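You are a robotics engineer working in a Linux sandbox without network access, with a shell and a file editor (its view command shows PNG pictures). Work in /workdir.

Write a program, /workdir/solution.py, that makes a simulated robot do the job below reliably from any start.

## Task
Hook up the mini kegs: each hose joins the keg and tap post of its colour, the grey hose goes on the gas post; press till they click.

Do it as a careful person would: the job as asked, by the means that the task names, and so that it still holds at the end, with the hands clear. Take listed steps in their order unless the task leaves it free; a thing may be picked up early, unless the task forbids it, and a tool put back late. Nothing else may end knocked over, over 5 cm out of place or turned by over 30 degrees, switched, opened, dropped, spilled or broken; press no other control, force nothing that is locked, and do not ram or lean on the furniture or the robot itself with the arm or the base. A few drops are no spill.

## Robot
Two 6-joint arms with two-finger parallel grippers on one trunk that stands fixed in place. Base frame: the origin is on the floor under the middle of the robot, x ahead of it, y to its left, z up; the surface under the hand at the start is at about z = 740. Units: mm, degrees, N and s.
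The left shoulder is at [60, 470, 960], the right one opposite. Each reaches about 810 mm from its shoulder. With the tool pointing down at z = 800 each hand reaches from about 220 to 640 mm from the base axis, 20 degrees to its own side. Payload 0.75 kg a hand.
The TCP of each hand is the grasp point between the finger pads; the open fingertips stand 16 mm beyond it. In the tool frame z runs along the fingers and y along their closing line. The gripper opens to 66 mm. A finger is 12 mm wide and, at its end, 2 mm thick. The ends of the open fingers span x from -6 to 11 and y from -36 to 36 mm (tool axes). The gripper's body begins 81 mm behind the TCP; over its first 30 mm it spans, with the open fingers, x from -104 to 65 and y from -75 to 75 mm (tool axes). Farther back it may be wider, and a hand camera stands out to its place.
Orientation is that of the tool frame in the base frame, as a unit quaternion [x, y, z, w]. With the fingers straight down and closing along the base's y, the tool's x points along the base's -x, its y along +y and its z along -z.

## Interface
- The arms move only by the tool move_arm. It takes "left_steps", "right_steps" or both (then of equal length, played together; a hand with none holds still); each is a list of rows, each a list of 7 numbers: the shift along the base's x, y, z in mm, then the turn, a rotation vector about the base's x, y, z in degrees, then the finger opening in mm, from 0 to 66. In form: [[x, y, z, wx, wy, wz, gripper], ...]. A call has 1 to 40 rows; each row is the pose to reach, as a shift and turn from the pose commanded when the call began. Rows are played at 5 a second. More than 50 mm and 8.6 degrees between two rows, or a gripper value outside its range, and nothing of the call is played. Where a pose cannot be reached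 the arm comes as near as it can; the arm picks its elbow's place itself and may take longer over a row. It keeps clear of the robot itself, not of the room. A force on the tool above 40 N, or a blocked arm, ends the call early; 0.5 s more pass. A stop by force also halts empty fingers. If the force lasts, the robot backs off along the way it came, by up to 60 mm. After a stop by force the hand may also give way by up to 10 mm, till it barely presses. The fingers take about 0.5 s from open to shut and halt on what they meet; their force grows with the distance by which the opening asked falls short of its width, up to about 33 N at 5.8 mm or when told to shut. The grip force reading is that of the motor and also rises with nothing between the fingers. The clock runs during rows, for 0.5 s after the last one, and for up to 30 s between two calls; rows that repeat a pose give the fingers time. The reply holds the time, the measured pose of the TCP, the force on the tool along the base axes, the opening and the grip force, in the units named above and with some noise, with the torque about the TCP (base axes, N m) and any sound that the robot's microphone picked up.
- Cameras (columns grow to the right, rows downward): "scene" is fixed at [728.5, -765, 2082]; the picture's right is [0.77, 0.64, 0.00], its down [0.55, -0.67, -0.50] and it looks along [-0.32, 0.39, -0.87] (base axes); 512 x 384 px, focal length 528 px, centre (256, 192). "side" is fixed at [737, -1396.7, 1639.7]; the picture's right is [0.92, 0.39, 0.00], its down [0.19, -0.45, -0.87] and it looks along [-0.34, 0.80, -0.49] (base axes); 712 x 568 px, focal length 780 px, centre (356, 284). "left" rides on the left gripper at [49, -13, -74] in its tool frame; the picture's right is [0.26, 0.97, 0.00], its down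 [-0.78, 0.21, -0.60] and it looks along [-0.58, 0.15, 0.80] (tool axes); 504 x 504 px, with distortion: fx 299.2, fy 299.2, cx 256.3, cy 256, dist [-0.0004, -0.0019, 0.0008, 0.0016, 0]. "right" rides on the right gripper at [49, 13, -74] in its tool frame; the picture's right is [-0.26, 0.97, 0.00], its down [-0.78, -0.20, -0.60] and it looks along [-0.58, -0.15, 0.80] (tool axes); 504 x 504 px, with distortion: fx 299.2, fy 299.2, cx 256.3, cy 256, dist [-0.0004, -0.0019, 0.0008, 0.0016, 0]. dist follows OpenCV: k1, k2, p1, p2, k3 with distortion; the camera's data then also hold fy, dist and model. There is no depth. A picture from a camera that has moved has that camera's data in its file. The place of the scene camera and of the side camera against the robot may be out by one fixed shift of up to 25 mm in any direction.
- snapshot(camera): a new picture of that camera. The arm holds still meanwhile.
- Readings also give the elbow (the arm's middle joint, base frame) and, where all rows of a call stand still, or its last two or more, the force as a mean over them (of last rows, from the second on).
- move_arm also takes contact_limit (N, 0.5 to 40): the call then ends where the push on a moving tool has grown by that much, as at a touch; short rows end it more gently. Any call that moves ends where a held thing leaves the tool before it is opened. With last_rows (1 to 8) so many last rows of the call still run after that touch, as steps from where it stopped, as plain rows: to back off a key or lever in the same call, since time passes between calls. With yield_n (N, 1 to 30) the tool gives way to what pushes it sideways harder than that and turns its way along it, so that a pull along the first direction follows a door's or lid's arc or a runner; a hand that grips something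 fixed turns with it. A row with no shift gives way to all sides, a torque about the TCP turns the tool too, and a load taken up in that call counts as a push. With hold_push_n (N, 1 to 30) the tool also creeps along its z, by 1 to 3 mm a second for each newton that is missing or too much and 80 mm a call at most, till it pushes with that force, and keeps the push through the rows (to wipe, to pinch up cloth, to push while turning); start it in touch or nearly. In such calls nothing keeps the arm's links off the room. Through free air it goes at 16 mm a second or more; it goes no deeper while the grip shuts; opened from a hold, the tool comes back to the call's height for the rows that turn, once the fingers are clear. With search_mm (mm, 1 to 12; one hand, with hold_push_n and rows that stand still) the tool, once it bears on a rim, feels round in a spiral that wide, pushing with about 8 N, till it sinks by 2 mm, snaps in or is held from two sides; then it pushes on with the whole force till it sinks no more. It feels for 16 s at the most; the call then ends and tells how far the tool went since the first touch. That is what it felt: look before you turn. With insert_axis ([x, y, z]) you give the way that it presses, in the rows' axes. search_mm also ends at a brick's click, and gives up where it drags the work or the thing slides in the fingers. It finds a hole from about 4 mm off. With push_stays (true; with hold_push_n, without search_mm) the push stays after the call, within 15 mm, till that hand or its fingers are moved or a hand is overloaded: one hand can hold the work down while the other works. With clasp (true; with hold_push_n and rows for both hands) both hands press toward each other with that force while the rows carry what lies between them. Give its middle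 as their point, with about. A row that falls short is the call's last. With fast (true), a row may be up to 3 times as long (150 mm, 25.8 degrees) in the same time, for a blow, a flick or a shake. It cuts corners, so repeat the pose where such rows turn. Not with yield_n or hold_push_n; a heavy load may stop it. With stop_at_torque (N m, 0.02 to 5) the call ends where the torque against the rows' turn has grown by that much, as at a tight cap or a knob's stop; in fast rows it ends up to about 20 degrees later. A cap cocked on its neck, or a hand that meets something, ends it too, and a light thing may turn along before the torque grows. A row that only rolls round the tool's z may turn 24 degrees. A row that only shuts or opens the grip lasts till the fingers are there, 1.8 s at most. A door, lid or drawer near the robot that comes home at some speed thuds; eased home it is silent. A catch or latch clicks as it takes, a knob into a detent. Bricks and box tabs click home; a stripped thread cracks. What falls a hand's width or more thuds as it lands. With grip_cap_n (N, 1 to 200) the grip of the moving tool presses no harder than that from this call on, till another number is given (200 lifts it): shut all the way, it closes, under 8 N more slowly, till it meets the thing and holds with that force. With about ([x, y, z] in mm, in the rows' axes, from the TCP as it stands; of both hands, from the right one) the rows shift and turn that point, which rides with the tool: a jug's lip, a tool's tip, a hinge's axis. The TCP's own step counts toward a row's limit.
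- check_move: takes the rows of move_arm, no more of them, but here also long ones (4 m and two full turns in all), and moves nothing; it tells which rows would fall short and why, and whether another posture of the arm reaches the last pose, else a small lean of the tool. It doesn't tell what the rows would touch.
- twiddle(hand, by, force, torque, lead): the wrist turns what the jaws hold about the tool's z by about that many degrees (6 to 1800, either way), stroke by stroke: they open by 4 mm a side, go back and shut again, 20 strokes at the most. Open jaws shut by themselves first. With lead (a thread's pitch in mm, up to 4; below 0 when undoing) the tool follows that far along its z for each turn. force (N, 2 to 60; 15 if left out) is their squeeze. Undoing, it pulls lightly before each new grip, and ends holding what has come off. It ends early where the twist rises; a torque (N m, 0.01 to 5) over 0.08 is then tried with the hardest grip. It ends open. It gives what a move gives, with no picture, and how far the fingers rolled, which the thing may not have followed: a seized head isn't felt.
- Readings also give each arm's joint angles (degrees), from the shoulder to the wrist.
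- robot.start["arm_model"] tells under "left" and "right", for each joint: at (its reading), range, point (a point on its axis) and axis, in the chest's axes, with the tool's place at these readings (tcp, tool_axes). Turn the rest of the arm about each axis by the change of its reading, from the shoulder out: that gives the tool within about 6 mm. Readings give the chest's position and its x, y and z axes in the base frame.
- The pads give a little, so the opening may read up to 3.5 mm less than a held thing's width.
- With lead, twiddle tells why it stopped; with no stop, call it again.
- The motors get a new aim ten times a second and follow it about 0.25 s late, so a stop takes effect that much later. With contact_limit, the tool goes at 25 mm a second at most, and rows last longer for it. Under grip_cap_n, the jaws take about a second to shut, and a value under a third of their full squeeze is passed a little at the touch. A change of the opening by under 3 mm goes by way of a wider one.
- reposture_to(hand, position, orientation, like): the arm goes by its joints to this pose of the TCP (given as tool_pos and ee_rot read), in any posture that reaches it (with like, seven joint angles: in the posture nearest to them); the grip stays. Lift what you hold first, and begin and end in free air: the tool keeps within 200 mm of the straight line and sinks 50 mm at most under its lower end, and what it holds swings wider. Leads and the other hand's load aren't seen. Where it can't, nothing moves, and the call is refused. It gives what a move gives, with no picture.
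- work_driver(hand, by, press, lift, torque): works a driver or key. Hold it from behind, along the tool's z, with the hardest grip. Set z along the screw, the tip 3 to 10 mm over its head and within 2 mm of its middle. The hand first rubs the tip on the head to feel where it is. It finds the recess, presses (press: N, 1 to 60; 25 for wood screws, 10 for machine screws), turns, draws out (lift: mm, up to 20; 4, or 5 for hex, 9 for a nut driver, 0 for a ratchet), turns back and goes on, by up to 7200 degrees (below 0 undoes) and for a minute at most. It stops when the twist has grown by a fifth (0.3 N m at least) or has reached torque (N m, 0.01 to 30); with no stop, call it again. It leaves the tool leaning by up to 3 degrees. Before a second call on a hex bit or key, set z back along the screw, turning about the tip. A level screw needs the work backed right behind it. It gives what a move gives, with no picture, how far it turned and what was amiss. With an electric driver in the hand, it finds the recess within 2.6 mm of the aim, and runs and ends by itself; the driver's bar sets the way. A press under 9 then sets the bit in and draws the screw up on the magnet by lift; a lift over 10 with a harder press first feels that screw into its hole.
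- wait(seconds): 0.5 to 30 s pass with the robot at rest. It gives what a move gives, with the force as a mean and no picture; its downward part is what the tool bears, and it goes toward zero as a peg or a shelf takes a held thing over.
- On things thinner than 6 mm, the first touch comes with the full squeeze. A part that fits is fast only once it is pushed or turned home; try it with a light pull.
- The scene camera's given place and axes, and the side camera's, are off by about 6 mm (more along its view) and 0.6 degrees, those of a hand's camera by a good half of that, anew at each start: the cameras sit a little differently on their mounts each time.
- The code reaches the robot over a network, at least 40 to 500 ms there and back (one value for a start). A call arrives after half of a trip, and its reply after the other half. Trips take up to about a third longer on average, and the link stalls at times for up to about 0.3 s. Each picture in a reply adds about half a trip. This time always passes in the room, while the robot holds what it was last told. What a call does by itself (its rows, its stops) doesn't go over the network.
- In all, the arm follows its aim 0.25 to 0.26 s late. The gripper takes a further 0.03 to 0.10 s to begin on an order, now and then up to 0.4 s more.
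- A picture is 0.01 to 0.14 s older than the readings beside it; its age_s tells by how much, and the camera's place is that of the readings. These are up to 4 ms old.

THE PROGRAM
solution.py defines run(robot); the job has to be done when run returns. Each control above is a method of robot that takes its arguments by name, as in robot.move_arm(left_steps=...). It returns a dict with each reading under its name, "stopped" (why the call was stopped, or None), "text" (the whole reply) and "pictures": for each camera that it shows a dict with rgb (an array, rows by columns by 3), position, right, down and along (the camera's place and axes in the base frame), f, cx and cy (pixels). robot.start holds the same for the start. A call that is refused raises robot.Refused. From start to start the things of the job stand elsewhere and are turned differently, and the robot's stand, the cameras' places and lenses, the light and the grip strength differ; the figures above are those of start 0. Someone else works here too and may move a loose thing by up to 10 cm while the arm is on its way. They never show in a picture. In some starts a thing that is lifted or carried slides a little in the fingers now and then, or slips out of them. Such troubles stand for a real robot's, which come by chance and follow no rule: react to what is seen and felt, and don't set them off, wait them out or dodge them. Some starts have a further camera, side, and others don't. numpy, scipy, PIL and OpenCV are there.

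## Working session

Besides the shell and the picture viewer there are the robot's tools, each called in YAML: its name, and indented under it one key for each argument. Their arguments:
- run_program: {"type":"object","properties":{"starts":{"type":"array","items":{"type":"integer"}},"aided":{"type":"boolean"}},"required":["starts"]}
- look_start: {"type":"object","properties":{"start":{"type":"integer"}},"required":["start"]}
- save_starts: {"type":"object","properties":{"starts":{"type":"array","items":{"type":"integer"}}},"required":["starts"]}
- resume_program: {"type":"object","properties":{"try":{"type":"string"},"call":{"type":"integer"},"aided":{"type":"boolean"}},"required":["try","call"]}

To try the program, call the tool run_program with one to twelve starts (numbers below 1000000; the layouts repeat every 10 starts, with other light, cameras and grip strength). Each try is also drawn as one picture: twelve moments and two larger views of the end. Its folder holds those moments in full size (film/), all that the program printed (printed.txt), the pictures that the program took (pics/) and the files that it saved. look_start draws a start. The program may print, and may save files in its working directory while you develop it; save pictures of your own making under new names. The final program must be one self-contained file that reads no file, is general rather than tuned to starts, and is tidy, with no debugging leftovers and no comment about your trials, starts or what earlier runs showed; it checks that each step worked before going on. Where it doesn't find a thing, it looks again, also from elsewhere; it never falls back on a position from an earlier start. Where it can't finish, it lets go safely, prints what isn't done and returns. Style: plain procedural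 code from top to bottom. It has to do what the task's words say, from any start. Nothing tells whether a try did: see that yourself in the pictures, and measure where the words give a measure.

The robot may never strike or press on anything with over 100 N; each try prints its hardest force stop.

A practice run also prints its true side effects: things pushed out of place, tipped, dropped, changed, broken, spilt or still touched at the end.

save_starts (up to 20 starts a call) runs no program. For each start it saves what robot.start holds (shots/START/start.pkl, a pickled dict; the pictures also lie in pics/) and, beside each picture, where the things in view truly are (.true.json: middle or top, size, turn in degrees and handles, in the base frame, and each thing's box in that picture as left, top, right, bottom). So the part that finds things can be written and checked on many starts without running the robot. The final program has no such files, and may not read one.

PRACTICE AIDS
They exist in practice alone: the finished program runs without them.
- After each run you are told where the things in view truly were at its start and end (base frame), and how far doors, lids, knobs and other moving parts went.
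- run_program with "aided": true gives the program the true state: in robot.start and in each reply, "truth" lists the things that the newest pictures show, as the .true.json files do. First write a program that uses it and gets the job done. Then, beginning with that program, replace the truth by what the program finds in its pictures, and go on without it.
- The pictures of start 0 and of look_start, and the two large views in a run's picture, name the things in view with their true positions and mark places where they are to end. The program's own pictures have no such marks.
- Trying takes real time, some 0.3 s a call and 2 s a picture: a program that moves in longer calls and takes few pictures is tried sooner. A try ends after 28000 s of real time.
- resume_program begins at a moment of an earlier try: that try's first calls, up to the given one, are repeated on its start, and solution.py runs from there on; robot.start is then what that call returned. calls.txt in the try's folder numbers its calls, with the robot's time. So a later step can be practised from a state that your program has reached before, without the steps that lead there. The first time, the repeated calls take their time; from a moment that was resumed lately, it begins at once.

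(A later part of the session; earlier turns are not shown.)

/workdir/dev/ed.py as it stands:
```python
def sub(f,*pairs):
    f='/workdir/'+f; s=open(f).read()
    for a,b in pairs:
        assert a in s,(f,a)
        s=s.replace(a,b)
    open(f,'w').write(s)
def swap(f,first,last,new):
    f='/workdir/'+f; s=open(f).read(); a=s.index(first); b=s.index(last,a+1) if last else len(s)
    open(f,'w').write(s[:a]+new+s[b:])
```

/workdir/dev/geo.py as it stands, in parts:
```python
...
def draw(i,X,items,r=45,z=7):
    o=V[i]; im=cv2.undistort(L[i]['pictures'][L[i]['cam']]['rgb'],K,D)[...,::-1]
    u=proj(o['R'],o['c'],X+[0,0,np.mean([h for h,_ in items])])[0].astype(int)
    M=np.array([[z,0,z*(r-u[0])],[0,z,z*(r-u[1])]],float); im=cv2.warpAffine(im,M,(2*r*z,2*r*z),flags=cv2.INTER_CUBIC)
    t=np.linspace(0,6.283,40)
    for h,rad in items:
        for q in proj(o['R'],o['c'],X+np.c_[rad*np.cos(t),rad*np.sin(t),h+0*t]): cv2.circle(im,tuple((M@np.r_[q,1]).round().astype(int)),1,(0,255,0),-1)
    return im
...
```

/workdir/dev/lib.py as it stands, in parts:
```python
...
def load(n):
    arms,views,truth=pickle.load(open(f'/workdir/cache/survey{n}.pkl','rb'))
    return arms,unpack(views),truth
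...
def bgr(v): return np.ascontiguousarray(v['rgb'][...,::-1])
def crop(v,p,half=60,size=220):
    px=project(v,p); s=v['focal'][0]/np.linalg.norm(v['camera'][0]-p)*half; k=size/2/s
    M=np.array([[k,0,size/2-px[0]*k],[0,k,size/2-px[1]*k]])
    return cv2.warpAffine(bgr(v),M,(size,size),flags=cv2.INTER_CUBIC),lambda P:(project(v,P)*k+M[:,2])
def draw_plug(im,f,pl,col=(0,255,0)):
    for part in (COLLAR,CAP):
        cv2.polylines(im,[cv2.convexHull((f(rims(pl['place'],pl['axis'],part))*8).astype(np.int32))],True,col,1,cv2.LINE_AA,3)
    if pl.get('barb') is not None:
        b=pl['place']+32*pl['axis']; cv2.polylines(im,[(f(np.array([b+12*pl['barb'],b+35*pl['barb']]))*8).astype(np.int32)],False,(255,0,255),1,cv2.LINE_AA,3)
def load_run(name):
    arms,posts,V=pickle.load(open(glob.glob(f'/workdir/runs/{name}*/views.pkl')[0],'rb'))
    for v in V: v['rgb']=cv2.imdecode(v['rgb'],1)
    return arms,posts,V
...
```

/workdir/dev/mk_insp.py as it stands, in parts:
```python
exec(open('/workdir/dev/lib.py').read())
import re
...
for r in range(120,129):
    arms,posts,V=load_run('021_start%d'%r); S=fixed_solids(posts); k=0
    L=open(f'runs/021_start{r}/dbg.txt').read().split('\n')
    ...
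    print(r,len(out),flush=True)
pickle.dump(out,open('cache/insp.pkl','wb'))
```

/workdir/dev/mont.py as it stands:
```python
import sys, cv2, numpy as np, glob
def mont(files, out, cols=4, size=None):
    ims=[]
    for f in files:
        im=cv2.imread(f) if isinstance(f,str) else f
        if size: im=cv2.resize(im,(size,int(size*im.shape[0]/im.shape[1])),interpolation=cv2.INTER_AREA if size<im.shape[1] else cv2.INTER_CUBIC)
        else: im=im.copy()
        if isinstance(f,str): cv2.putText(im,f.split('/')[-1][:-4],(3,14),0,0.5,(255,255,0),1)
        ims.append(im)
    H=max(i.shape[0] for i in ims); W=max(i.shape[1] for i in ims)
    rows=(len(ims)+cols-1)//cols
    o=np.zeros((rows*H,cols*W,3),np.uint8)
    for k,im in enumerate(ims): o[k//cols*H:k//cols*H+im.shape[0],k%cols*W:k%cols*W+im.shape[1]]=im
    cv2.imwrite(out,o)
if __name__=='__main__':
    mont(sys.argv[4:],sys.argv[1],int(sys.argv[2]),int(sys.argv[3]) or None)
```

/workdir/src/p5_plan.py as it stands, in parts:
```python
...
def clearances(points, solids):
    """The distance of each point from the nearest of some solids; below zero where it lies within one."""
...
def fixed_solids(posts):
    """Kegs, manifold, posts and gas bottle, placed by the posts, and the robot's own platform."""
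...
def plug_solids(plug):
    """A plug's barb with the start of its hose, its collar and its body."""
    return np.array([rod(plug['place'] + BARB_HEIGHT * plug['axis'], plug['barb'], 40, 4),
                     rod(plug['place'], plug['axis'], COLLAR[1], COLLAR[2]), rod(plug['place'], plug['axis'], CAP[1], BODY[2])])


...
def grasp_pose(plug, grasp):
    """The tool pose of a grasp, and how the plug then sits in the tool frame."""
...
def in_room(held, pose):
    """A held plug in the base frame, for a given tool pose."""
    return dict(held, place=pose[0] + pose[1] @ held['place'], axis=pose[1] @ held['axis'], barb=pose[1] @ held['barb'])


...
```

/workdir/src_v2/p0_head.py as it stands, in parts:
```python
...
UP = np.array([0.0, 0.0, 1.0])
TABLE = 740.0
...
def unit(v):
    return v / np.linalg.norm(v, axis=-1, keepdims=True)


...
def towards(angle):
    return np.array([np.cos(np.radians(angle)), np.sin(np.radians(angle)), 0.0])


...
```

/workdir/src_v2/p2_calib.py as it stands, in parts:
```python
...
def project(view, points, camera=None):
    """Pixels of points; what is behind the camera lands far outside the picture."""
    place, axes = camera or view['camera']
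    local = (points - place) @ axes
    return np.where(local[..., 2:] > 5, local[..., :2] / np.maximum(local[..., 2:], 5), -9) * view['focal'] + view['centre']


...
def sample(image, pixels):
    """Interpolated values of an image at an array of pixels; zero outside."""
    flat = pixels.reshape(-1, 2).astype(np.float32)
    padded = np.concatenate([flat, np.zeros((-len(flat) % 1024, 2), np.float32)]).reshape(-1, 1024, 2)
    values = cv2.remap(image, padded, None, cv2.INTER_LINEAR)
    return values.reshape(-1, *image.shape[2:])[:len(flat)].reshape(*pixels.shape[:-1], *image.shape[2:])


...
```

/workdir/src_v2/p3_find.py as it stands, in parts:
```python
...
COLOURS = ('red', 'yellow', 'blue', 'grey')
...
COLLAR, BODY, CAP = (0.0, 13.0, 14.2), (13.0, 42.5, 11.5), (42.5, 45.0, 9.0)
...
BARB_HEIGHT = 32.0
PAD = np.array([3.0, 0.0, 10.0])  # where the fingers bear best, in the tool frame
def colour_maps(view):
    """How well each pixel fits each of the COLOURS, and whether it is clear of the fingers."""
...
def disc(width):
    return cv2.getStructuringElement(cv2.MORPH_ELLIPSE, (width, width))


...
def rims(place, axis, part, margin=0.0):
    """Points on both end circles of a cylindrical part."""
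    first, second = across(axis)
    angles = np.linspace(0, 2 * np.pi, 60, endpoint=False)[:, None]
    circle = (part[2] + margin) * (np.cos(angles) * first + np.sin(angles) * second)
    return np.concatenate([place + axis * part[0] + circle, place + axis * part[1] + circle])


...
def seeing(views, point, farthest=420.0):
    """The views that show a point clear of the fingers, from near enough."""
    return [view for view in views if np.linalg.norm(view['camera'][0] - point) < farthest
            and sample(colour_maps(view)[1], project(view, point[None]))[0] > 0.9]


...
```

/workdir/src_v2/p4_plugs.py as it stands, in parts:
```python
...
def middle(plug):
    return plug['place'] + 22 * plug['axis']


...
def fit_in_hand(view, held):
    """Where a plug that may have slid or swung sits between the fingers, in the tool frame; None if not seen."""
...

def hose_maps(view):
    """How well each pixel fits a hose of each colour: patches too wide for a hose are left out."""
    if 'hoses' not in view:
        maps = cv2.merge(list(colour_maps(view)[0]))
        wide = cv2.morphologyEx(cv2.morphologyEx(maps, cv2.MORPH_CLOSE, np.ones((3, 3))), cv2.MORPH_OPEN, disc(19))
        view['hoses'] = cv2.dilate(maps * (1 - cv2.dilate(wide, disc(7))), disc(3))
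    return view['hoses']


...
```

```bash
cd /workdir; cat > /tmp/new.py <<'E'
def hose_maps(view):
    """How well each pixel fits the middle of a hose of each colour: patches too wide for a hose are left out."""
    if 'hoses' not in view:
        maps = cv2.merge(list(colour_maps(view)[0]))
        wide = cv2.morphologyEx(cv2.morphologyEx(maps, cv2.MORPH_CLOSE, np.ones((3, 3))), cv2.MORPH_OPEN, disc(19))
        thin = cv2.dilate(maps * (1 - cv2.dilate(wide, disc(7))), disc(3))
        view['hoses'] = np.minimum(1.15 * cv2.GaussianBlur(thin, (0, 0), 1.5), 1)
    return view['hoses']


def hose_scores(views, points):
    """How well the views agree on a hose of each colour at some points; one view alone is not enough."""
    votes, voters = 0.0, 0.0
    for view in views:
        pixels = project(view, points, [part.astype(np.float32) for part in view['camera']])
        votes, voters = votes + sample(hose_maps(view), pixels), voters + sample(view['clear'], pixels)
    return votes / np.maximum(voters, 2)[..., None]


def follow_hose(views, colour, start, way, solids, length):
    """The points, 6 mm apart, along which a hose most likely runs from a place and a direction, as far as it shows."""
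    dice, paths, ways, totals = np.random.default_rng(0), start[None, None], way[None], np.zeros((1, 1))
    for _ in range(int(length / 6)):
        parents = np.arange(1500) % len(paths)
        tips = paths[parents, -1] + 6 * unit(ways[parents] + dice.normal(size=(1500, 3)) * dice.uniform(0.05, 0.5, (1500, 1)))
        tips[:, 2] = np.maximum(tips[:, 2], TABLE + 3)
        steps = unit(tips - paths[parents, -1])
        gain = hose_scores(views, tips.astype(np.float32))[:, COLOURS.index(colour)] ** 2 * (clearances(tips, solids) > 0)
        gain -= 0.3 + 2 * (1 - np.sum(steps * ways[parents], 1))
        gain -= np.any(np.linalg.norm(paths[parents, :-2] - tips[:, None], axis=2) < 5, axis=1)
        order = np.argsort(-totals[parents, -1] - gain)
        best = order[np.sort(np.unique(np.rint(np.c_[tips / 2, steps * 3][order]), axis=0, return_index=True)[1])[:250]]
        paths = np.concatenate([paths[parents[best]], tips[best, None]], 1)
        ways, totals = steps[best], np.c_[totals[parents[best]], totals[parents[best], -1] + gain[best]]
        if totals[0, -1] < totals[0].max() - 3.5:
            break
    return paths[0, :np.argmax(totals[0]) + 1]
E
python - <<'E'
exec(open('/workdir/dev/ed.py').read())
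swap('src/p4_plugs.py','def hose_maps',None,open('/tmp/new.py').read())
E
cat > dev/t26.py <<'E'
exec(open('/workdir/dev/lib.py').read())
D=pickle.load(open('cache/insp.pkl','rb')); ims=[]; last=None
for i in eval(sys.argv[1]):
    r,ns,pl=D[i]
    if r!=last: arms,posts,V=load_run('021_start%d'%r); last=r
    W=[V[n] for n in ns]; S=np.concatenate([fixed_solids(posts),*[plug_solids(p)[1:] for p in pl]]); t=time.time()
    H=[follow_hose(W,p['colour'],p['place']+32*p['axis']+34*p['barb'],p['barb'],S,330) for p in pl]
    print(i,r,ns,'%.1fs'%(time.time()-t),[(p['colour'],len(h)*6) for p,h in zip(pl,H)])
    v=W[int(sys.argv[2]) if len(sys.argv)>2 else 0]; im=bgr(v).copy()
    for p,h in zip(pl,H):
        for q,z in zip(project(v,h),h[:,2]): cv2.circle(im,tuple(int(x) for x in q),2,(0,255,0) if z<750 else (255,255,255) if z<775 else (255,0,255),-1)
    cv2.putText(im,f'{i}',(5,25),0,.9,(255,255,0),2); ims.append(im)
mont(ims,'v/a.png',4,380)
E
python dev/t26.py "range(0,89,7)[:12]"
```

```text
0 120 [20, 21, 22] 3.0s [('grey', 336), ('blue', 312), ('yellow', 12), ('red', 30)]
7 120 [100, 101, 102] 1.9s [('yellow', 6), ('red', 336)]
14 121 [53, 54, 55] 1.0s [('red', 174)]
21 122 [47, 48, 49] 1.3s [('red', 336)]
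28 123 [40, 41, 42] 0.9s [('blue', 6), ('red', 60)]
35 123 [91, 92, 93] 1.4s [('red', 102), ('yellow', 6)]
42 124 [56, 57, 58] 0.6s [('red', 6)]
49 125 [32, 33, 34] 1.5s [('blue', 6), ('red', 150)]
56 126 [20, 21, 22] 2.1s [('blue', 78), ('yellow', 114), ('grey', 336)]
63 126 [68, 69] 0.9s [('red', 336)]
70 127 [36, 37, 38] 1.4s [('blue', 162)]
77 127 [74, 75, 76] 1.4s [('grey', 336)]
```

View /workdir/v/a.png

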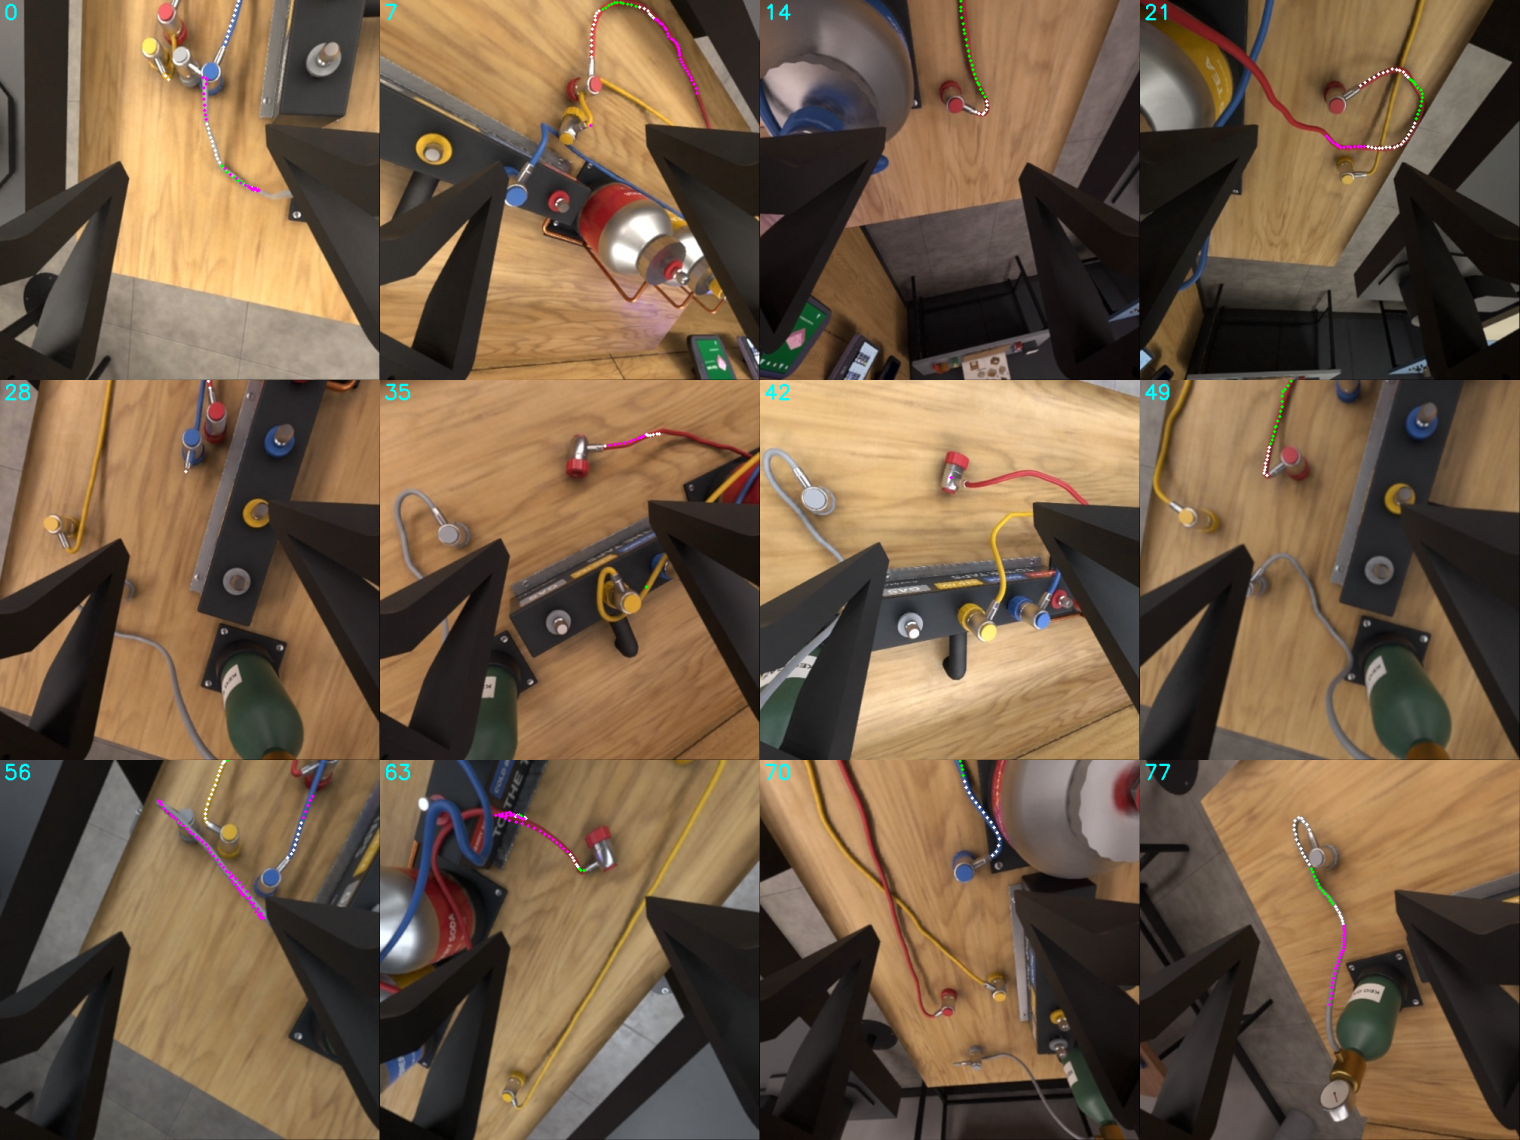

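```bash
cd /workdir; cat > /tmp/new.py <<'E'
def hose_maps(view):
    """How well each pixel fits the middle of a hose of each colour: patches too wide for a hose are left out."""
    if 'hoses' not in view:
        maps = cv2.merge(list(colour_maps(view)[0]))
        wide = cv2.morphologyEx(cv2.morphologyEx(maps, cv2.MORPH_CLOSE, np.ones((3, 3))), cv2.MORPH_OPEN, disc(17))
        thin = cv2.dilate(maps * (1 - 0.75 * cv2.dilate(wide, disc(3))), disc(3))
        view['hoses'] = np.minimum(1.15 * cv2.GaussianBlur(thin, (0, 0), 1.5), 1)
    return view['hoses']


def hose_scores(views, points, solids):
    """How well the views agree on a hose of each colour at some points; views that solids block have no vote."""
    votes, voters = 0.0, 0.0
    for view in views:
        pixels = project(view, points, [part.astype(np.float32) for part in view['camera']])
        free = sample(view['clear'], pixels)
        for solid in solids:
            corners = project(view, rims(solid[:3], solid[9:12], (-solid[14], solid[14], solid[15]))[::3])
        votes, voters = votes + sample(hose_maps(view), pixels), voters + free
    return votes / np.maximum(voters, 2)[..., None]
E
cat > /tmp/new.py <<'E'
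def hose_maps(view, plugs):
    """How well each pixel fits the middle of a hose of each colour, and whether it is clear of fingers and plugs."""
    maps, clear = colour_maps(view)
    maps, clear = cv2.merge(list(maps)), clear.copy()
    for plug in plugs:
        for part in (COLLAR, BODY, CAP) if project(view, plug['place']).min() > -100 else ():
            cv2.fillConvexPoly(clear, cv2.convexHull(project(view, rims(plug['place'], plug['axis'], part, 0.5)).astype(np.int32)), 0)
    wide = cv2.morphologyEx(cv2.morphologyEx(maps, cv2.MORPH_CLOSE, np.ones((3, 3))), cv2.MORPH_OPEN, disc(19))
    thin = cv2.dilate(maps * (1 - cv2.dilate(wide, disc(3))) * clear[..., None], disc(3))
    return np.minimum(1.15 * cv2.GaussianBlur(thin, (0, 0), 1.5), 1) * clear[..., None], clear


def hose_scores(views, maps, points):
    """How well the views agree on a hose of each colour at some points; one view alone counts for less."""
    votes, voters = 0.0, 0.0
    for view, (fit, clear) in zip(views, maps):
        pixels = project(view, points.astype(np.float32), [part.astype(np.float32) for part in view['camera']])
        votes, voters = votes + sample(fit, pixels), voters + sample(clear, pixels)
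    return (votes + 0.25 * np.maximum(2 - voters, 0)[..., None]) / np.maximum(voters, 2)[..., None]


def follow_hose(views, maps, plug, solids, length):
    """The points, 6 mm apart, along which a plug's hose most likely runs, as far as it shows."""
    paths = (plug['place'] + BARB_HEIGHT * plug['axis'] + 34 * plug['barb'])[None, None]
    dice, ways, totals = np.random.default_rng(0), plug['barb'][None], np.zeros((1, 1))
    for count in range(int(length / 6)):
        parents, limber = np.arange(1500) % len(paths), 1.0 if count > 5 else 3.0
        tips = paths[parents, -1] + 6 * unit(ways[parents] + limber * dice.normal(size=(1500, 3)) * dice.uniform(0.03, 0.5, (1500, 1)))
        tips[:, 2] = np.maximum(tips[:, 2], TABLE + 3)
        steps = unit(tips - paths[parents, -1])
        gain = hose_scores(views, maps, tips)[:, COLOURS.index(plug['colour'])] ** 2 - (clearances(tips, solids) < 0)
        gain -= 0.3 + 3 * (1 - np.sum(steps * ways[parents], 1)) / limber ** 2
        gain -= np.any(np.linalg.norm(paths[parents, :-2] - tips[:, None], axis=2) < 5, axis=1)
        order = np.argsort(-totals[parents, -1] - gain)
        best = order[np.sort(np.unique(np.rint(np.c_[tips / 2.5, steps * 2.5][order]), axis=0, return_index=True)[1])[:300]]
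        paths = np.concatenate([paths[parents[best]], tips[best, None]], 1)
        ways, totals = steps[best], np.c_[totals[parents[best]], totals[parents[best], -1] + gain[best]]
        if totals[0, -1] < totals[0].max() - 4:
            break
    return paths[0, :np.argmax(totals[0]) + 1]
E
python - <<'E'
exec(open('/workdir/dev/ed.py').read())
swap('src/p4_plugs.py','def hose_maps',None,open('/tmp/new.py').read())
sub('dev/t26.py',("H=[follow_hose(W,p['colour'],p['place']+32*p['axis']+34*p['barb'],p['barb'],S,330) for p in pl]","M=[hose_maps(v,pl) for v in W]; H=[follow_hose(W,M,p,S,330) for p in pl]"),
("    cv2.putText","""    for p in pl: draw_plug(im,lambda P:project(v,P),p,(0,0,0))
    c=np.clip(project(v,middle(pl[0])).astype(int),130,373); im=cv2.resize(im[c[1]-130:c[1]+130,c[0]-130:c[0]+130],(380,380))
    cv2.putText"""),("2,(0,255,0)","1,(0,255,0)"))
E
python dev/t26.py "range(0,89,7)[:12]" 1
```

```text
0 120 [20, 21, 22] 3.9s [('grey', 216), ('blue', 300), ('yellow', 78), ('red', 336)]
7 120 [100, 101, 102] 1.6s [('yellow', 84), ('red', 336)]
14 121 [53, 54, 55] 1.2s [('red', 324)]
21 122 [47, 48, 49] 1.1s [('red', 336)]
28 123 [40, 41, 42] 1.2s [('blue', 6), ('red', 126)]
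35 123 [91, 92, 93] 2.2s [('red', 312), ('yellow', 210)]
42 124 [56, 57, 58] 1.1s [('red', 270)]
49 125 [32, 33, 34] 2.4s [('blue', 120), ('red', 192)]
56 126 [20, 21, 22] 2.5s [('blue', 156), ('yellow', 252), ('grey', 258)]
63 126 [68, 69] 0.9s [('red', 336)]
70 127 [36, 37, 38] 1.1s [('blue', 270)]
77 127 [74, 75, 76] 1.1s [('grey', 336)]
```

View /workdir/v/a.png

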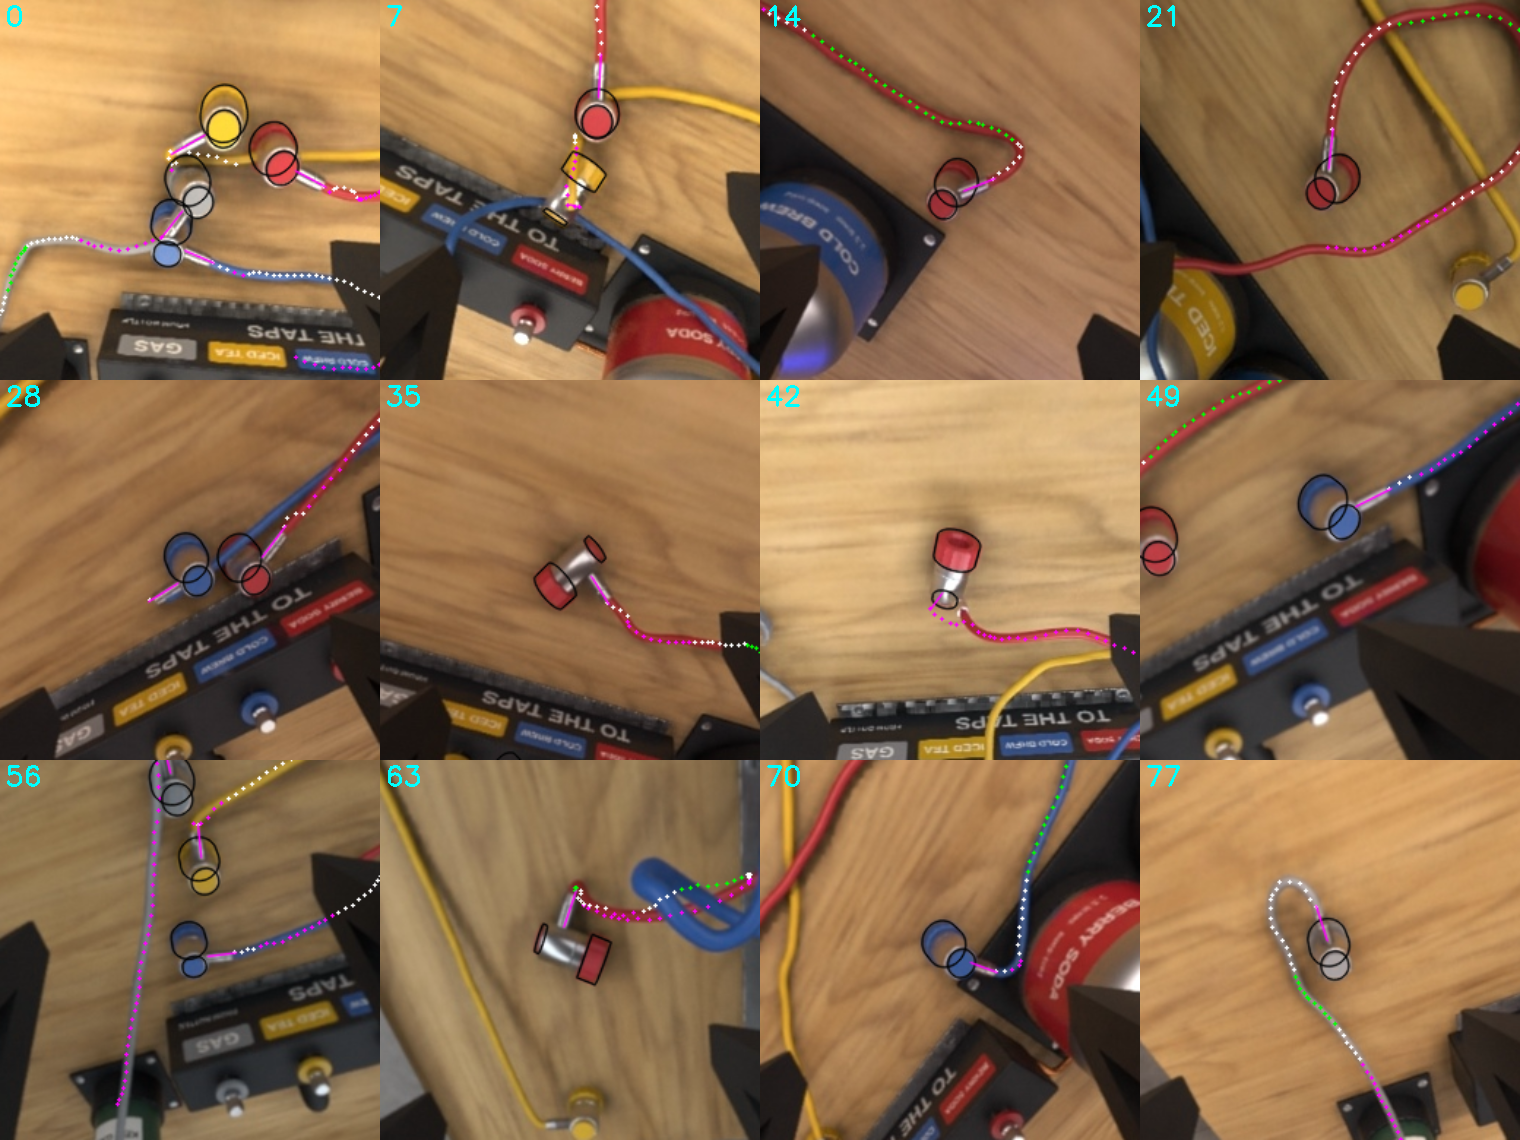

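```bash
cd /workdir; cat > dev/t27.py <<'E'
exec(open('/workdir/dev/lib.py').read())
rows=[]
for r,spot in [(120,(315,-315)),(120,(362,-375)),(123,(455,-235)),(126,(424,-124)),(128,(372,-312))]:
    a,p,V=load_run('021_start%d'%r); s=np.array([*spot,762.]); W=seeing(V[:23],s,400)
    def el(v): d=v['camera'][0]-s; return d[2]/np.linalg.norm(d)
    W=sorted(W,key=el)[:6]
    row=[]
    for v in W:
        im,f=crop(v,s,55,250); u=f(np.array([s,s+UP*20])); ang=np.degrees(np.arctan2(*(u[1]-u[0])*[1,-1]))
        row.append(cv2.warpAffine(im,cv2.getRotationMatrix2D((125,125),ang,1),(250,250)))
    rows.append(np.hstack(row+[row[0]*0]*(6-len(row))))
cv2.imwrite('v/a.png',np.vstack(rows))
E
python dev/t27.py
```

```text
(no output)
```

View /workdir/v/a.png

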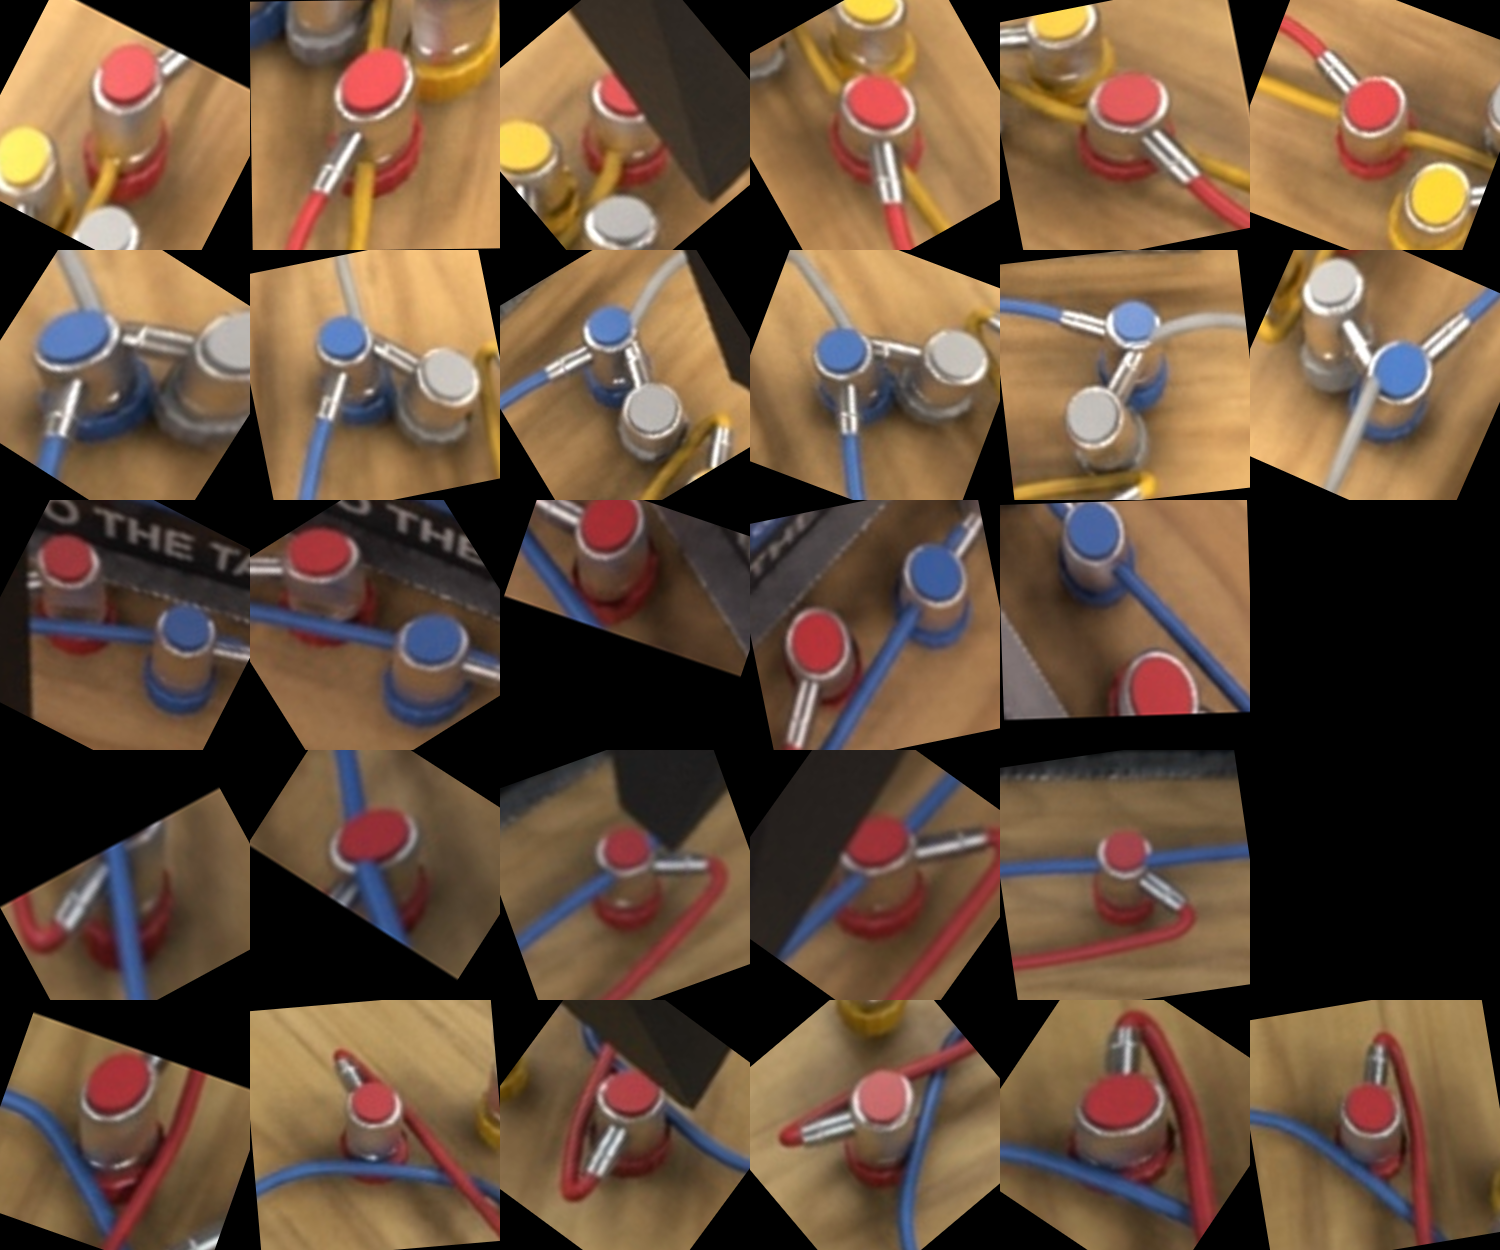

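```bash
cd /workdir; cat > dev/t28.py <<'E'
exec(open('/workdir/dev/lib.py').read())
ims=[]
_oe=outline_edges; E=[]
def outline_edges(view,colour,place,axis,part,hiders,reach):
    r=_oe(view,colour,place,axis,part,hiders,reach); c=project(view,rims(place,axis,part)); p=c[np.argmax(r[0]@c.T,1)] if len(r[0]) else np.zeros((0,2))
    E.append(p+r[0]*(r[1]-np.sum(r[0]*p,1))[:,None]); return r
for run,n,col,g in [('122',70,'grey',(23,0,165,0)),('122',71,'grey',(23,0,165,0)),('124',82,'grey',(23,0,180,0)),('124',83,'grey',(23,0,180,0)),('125',118,'grey',(24,15,180,0)),('125',119,'grey',(24,15,180,0)),('125',66,'yellow',(25,30,180,0)),('125',67,'yellow',(25,30,180,0))]:
    a,p,V=load_run('021_start'+run); v=V[n]
    held=grasp_pose(dict(colour=col,place=np.zeros(3),axis=UP,barb=towards(0)),g)[1]
    E.clear(); h=fit_in_hand(v,held); hh=h or held
    print(run,n,h and (np.array([np.cross(h['axis'],PAD-h['place'])[1],h['place'][1],(PAD-h['place'])@h['axis']]),np.degrees(np.arctan2(-h['axis'][0],-h['axis'][2])),h['quality']))
    r=in_room(hh,v['tool']); im,f=crop(v,middle(r),30,370); draw_plug(im,f,dict(r,barb=None))
    px=project(v,middle(r)); k=370/2/(v['focal'][0]/np.linalg.norm(v['camera'][0]-middle(r))*30)
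    for q in np.concatenate(E[6:8]): cv2.circle(im,tuple(int(x) for x in (q-px)*k+185),2,(0,0,255),-1)
    ims.append(im)
mont(ims,'v/a.png',4,370)
E
python dev/t28.py
```

```text
122 70 (array([-5.7, -0.7, 27.1]), np.float64(-2.717934915917004), np.float64(0.8421052631578947))
122 71 (array([-1.5,  0. , 22.7]), np.float64(-1.323484059423705), np.float64(0.8620689655172413))
124 82 (array([ 1.6,  0.5, 18. ]), np.float64(-3.5406339542565473), np.float64(0.9259259259259259))
124 83 (array([ 1.8,  0.7, 17.5]), np.float64(-3.887144644353286), np.float64(0.9259259259259259))
125 118 (array([-0.5, -0.3, 23.9]), np.float64(14.66162632287236), np.float64(0.6166666666666667))
125 119 (array([ 2.4, -0.2, 23.8]), np.float64(8.79137709641178), np.float64(0.9166666666666666))
125 66 (array([-0.6,  0.6, 25.5]), np.float64(28.15745171160842), np.float64(0.5))
125 67 None
```

View /workdir/v/a.png

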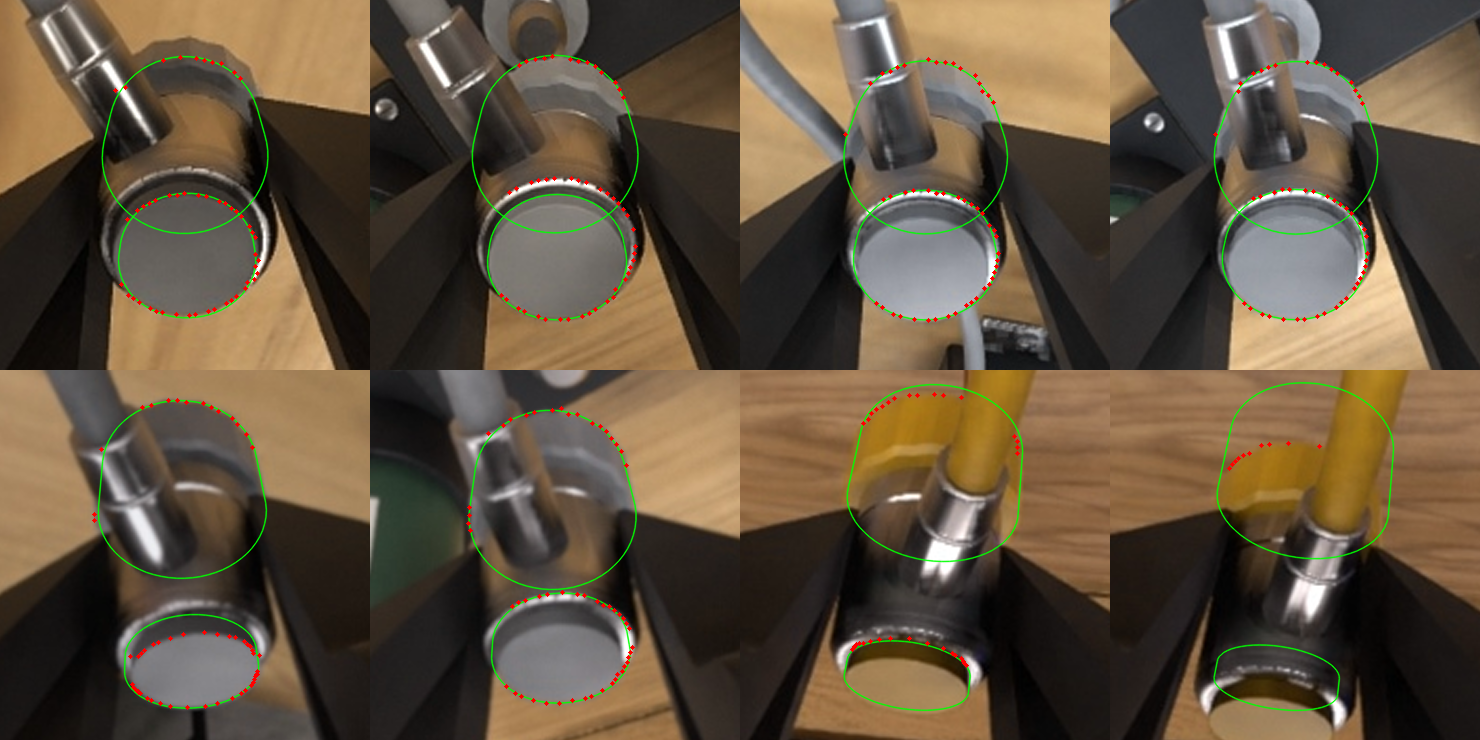

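```bash
cd /workdir; ls; wc -l src/*.py dev/trace.py; cat build.sh; ls runs 2>/dev/null | tail; ls cache
```

```text
__pycache__
build.sh
cache
dev
pics
runs
shots
solution.py
src
src_v2
start0
v
xbuild.sh
   62 src/p0_head.py
  163 src/p1_arm.py
  192 src/p2_calib.py
  170 src/p3_find.py
  212 src/p4_plugs.py
  312 src/p5_plan.py
  355 src/p6_act.py
   59 dev/trace.py
 1525 total
#!/bin/bash
cd /workdir; cat src/p*.py > solution.py; [ "$1" = dev ] && cat dev/trace.py >> solution.py; python -m pyflakes solution.py 2>/dev/null; python -m py_compile solution.py; wc -l solution.py
021_start121
021_start122
021_start123
021_start124
021_start125
021_start126
021_start127
021_start128
021_start129
023_start126
barbs.pkl
found.pkl
insp.pkl
plugs0.pkl
plugs1.pkl
plugs2.pkl
plugs3.pkl
plugs4.pkl
plugs5.pkl
plugs6.pkl
plugs7.pkl
plugs8.pkl
plugs9.pkl
survey0.pkl
survey1.pkl
survey104.pkl
survey129.pkl
survey2.pkl
survey3.pkl
survey4.pkl
survey5.pkl
survey6.pkl
survey7.pkl
survey8.pkl
survey9.pkl
thread.pkl
```

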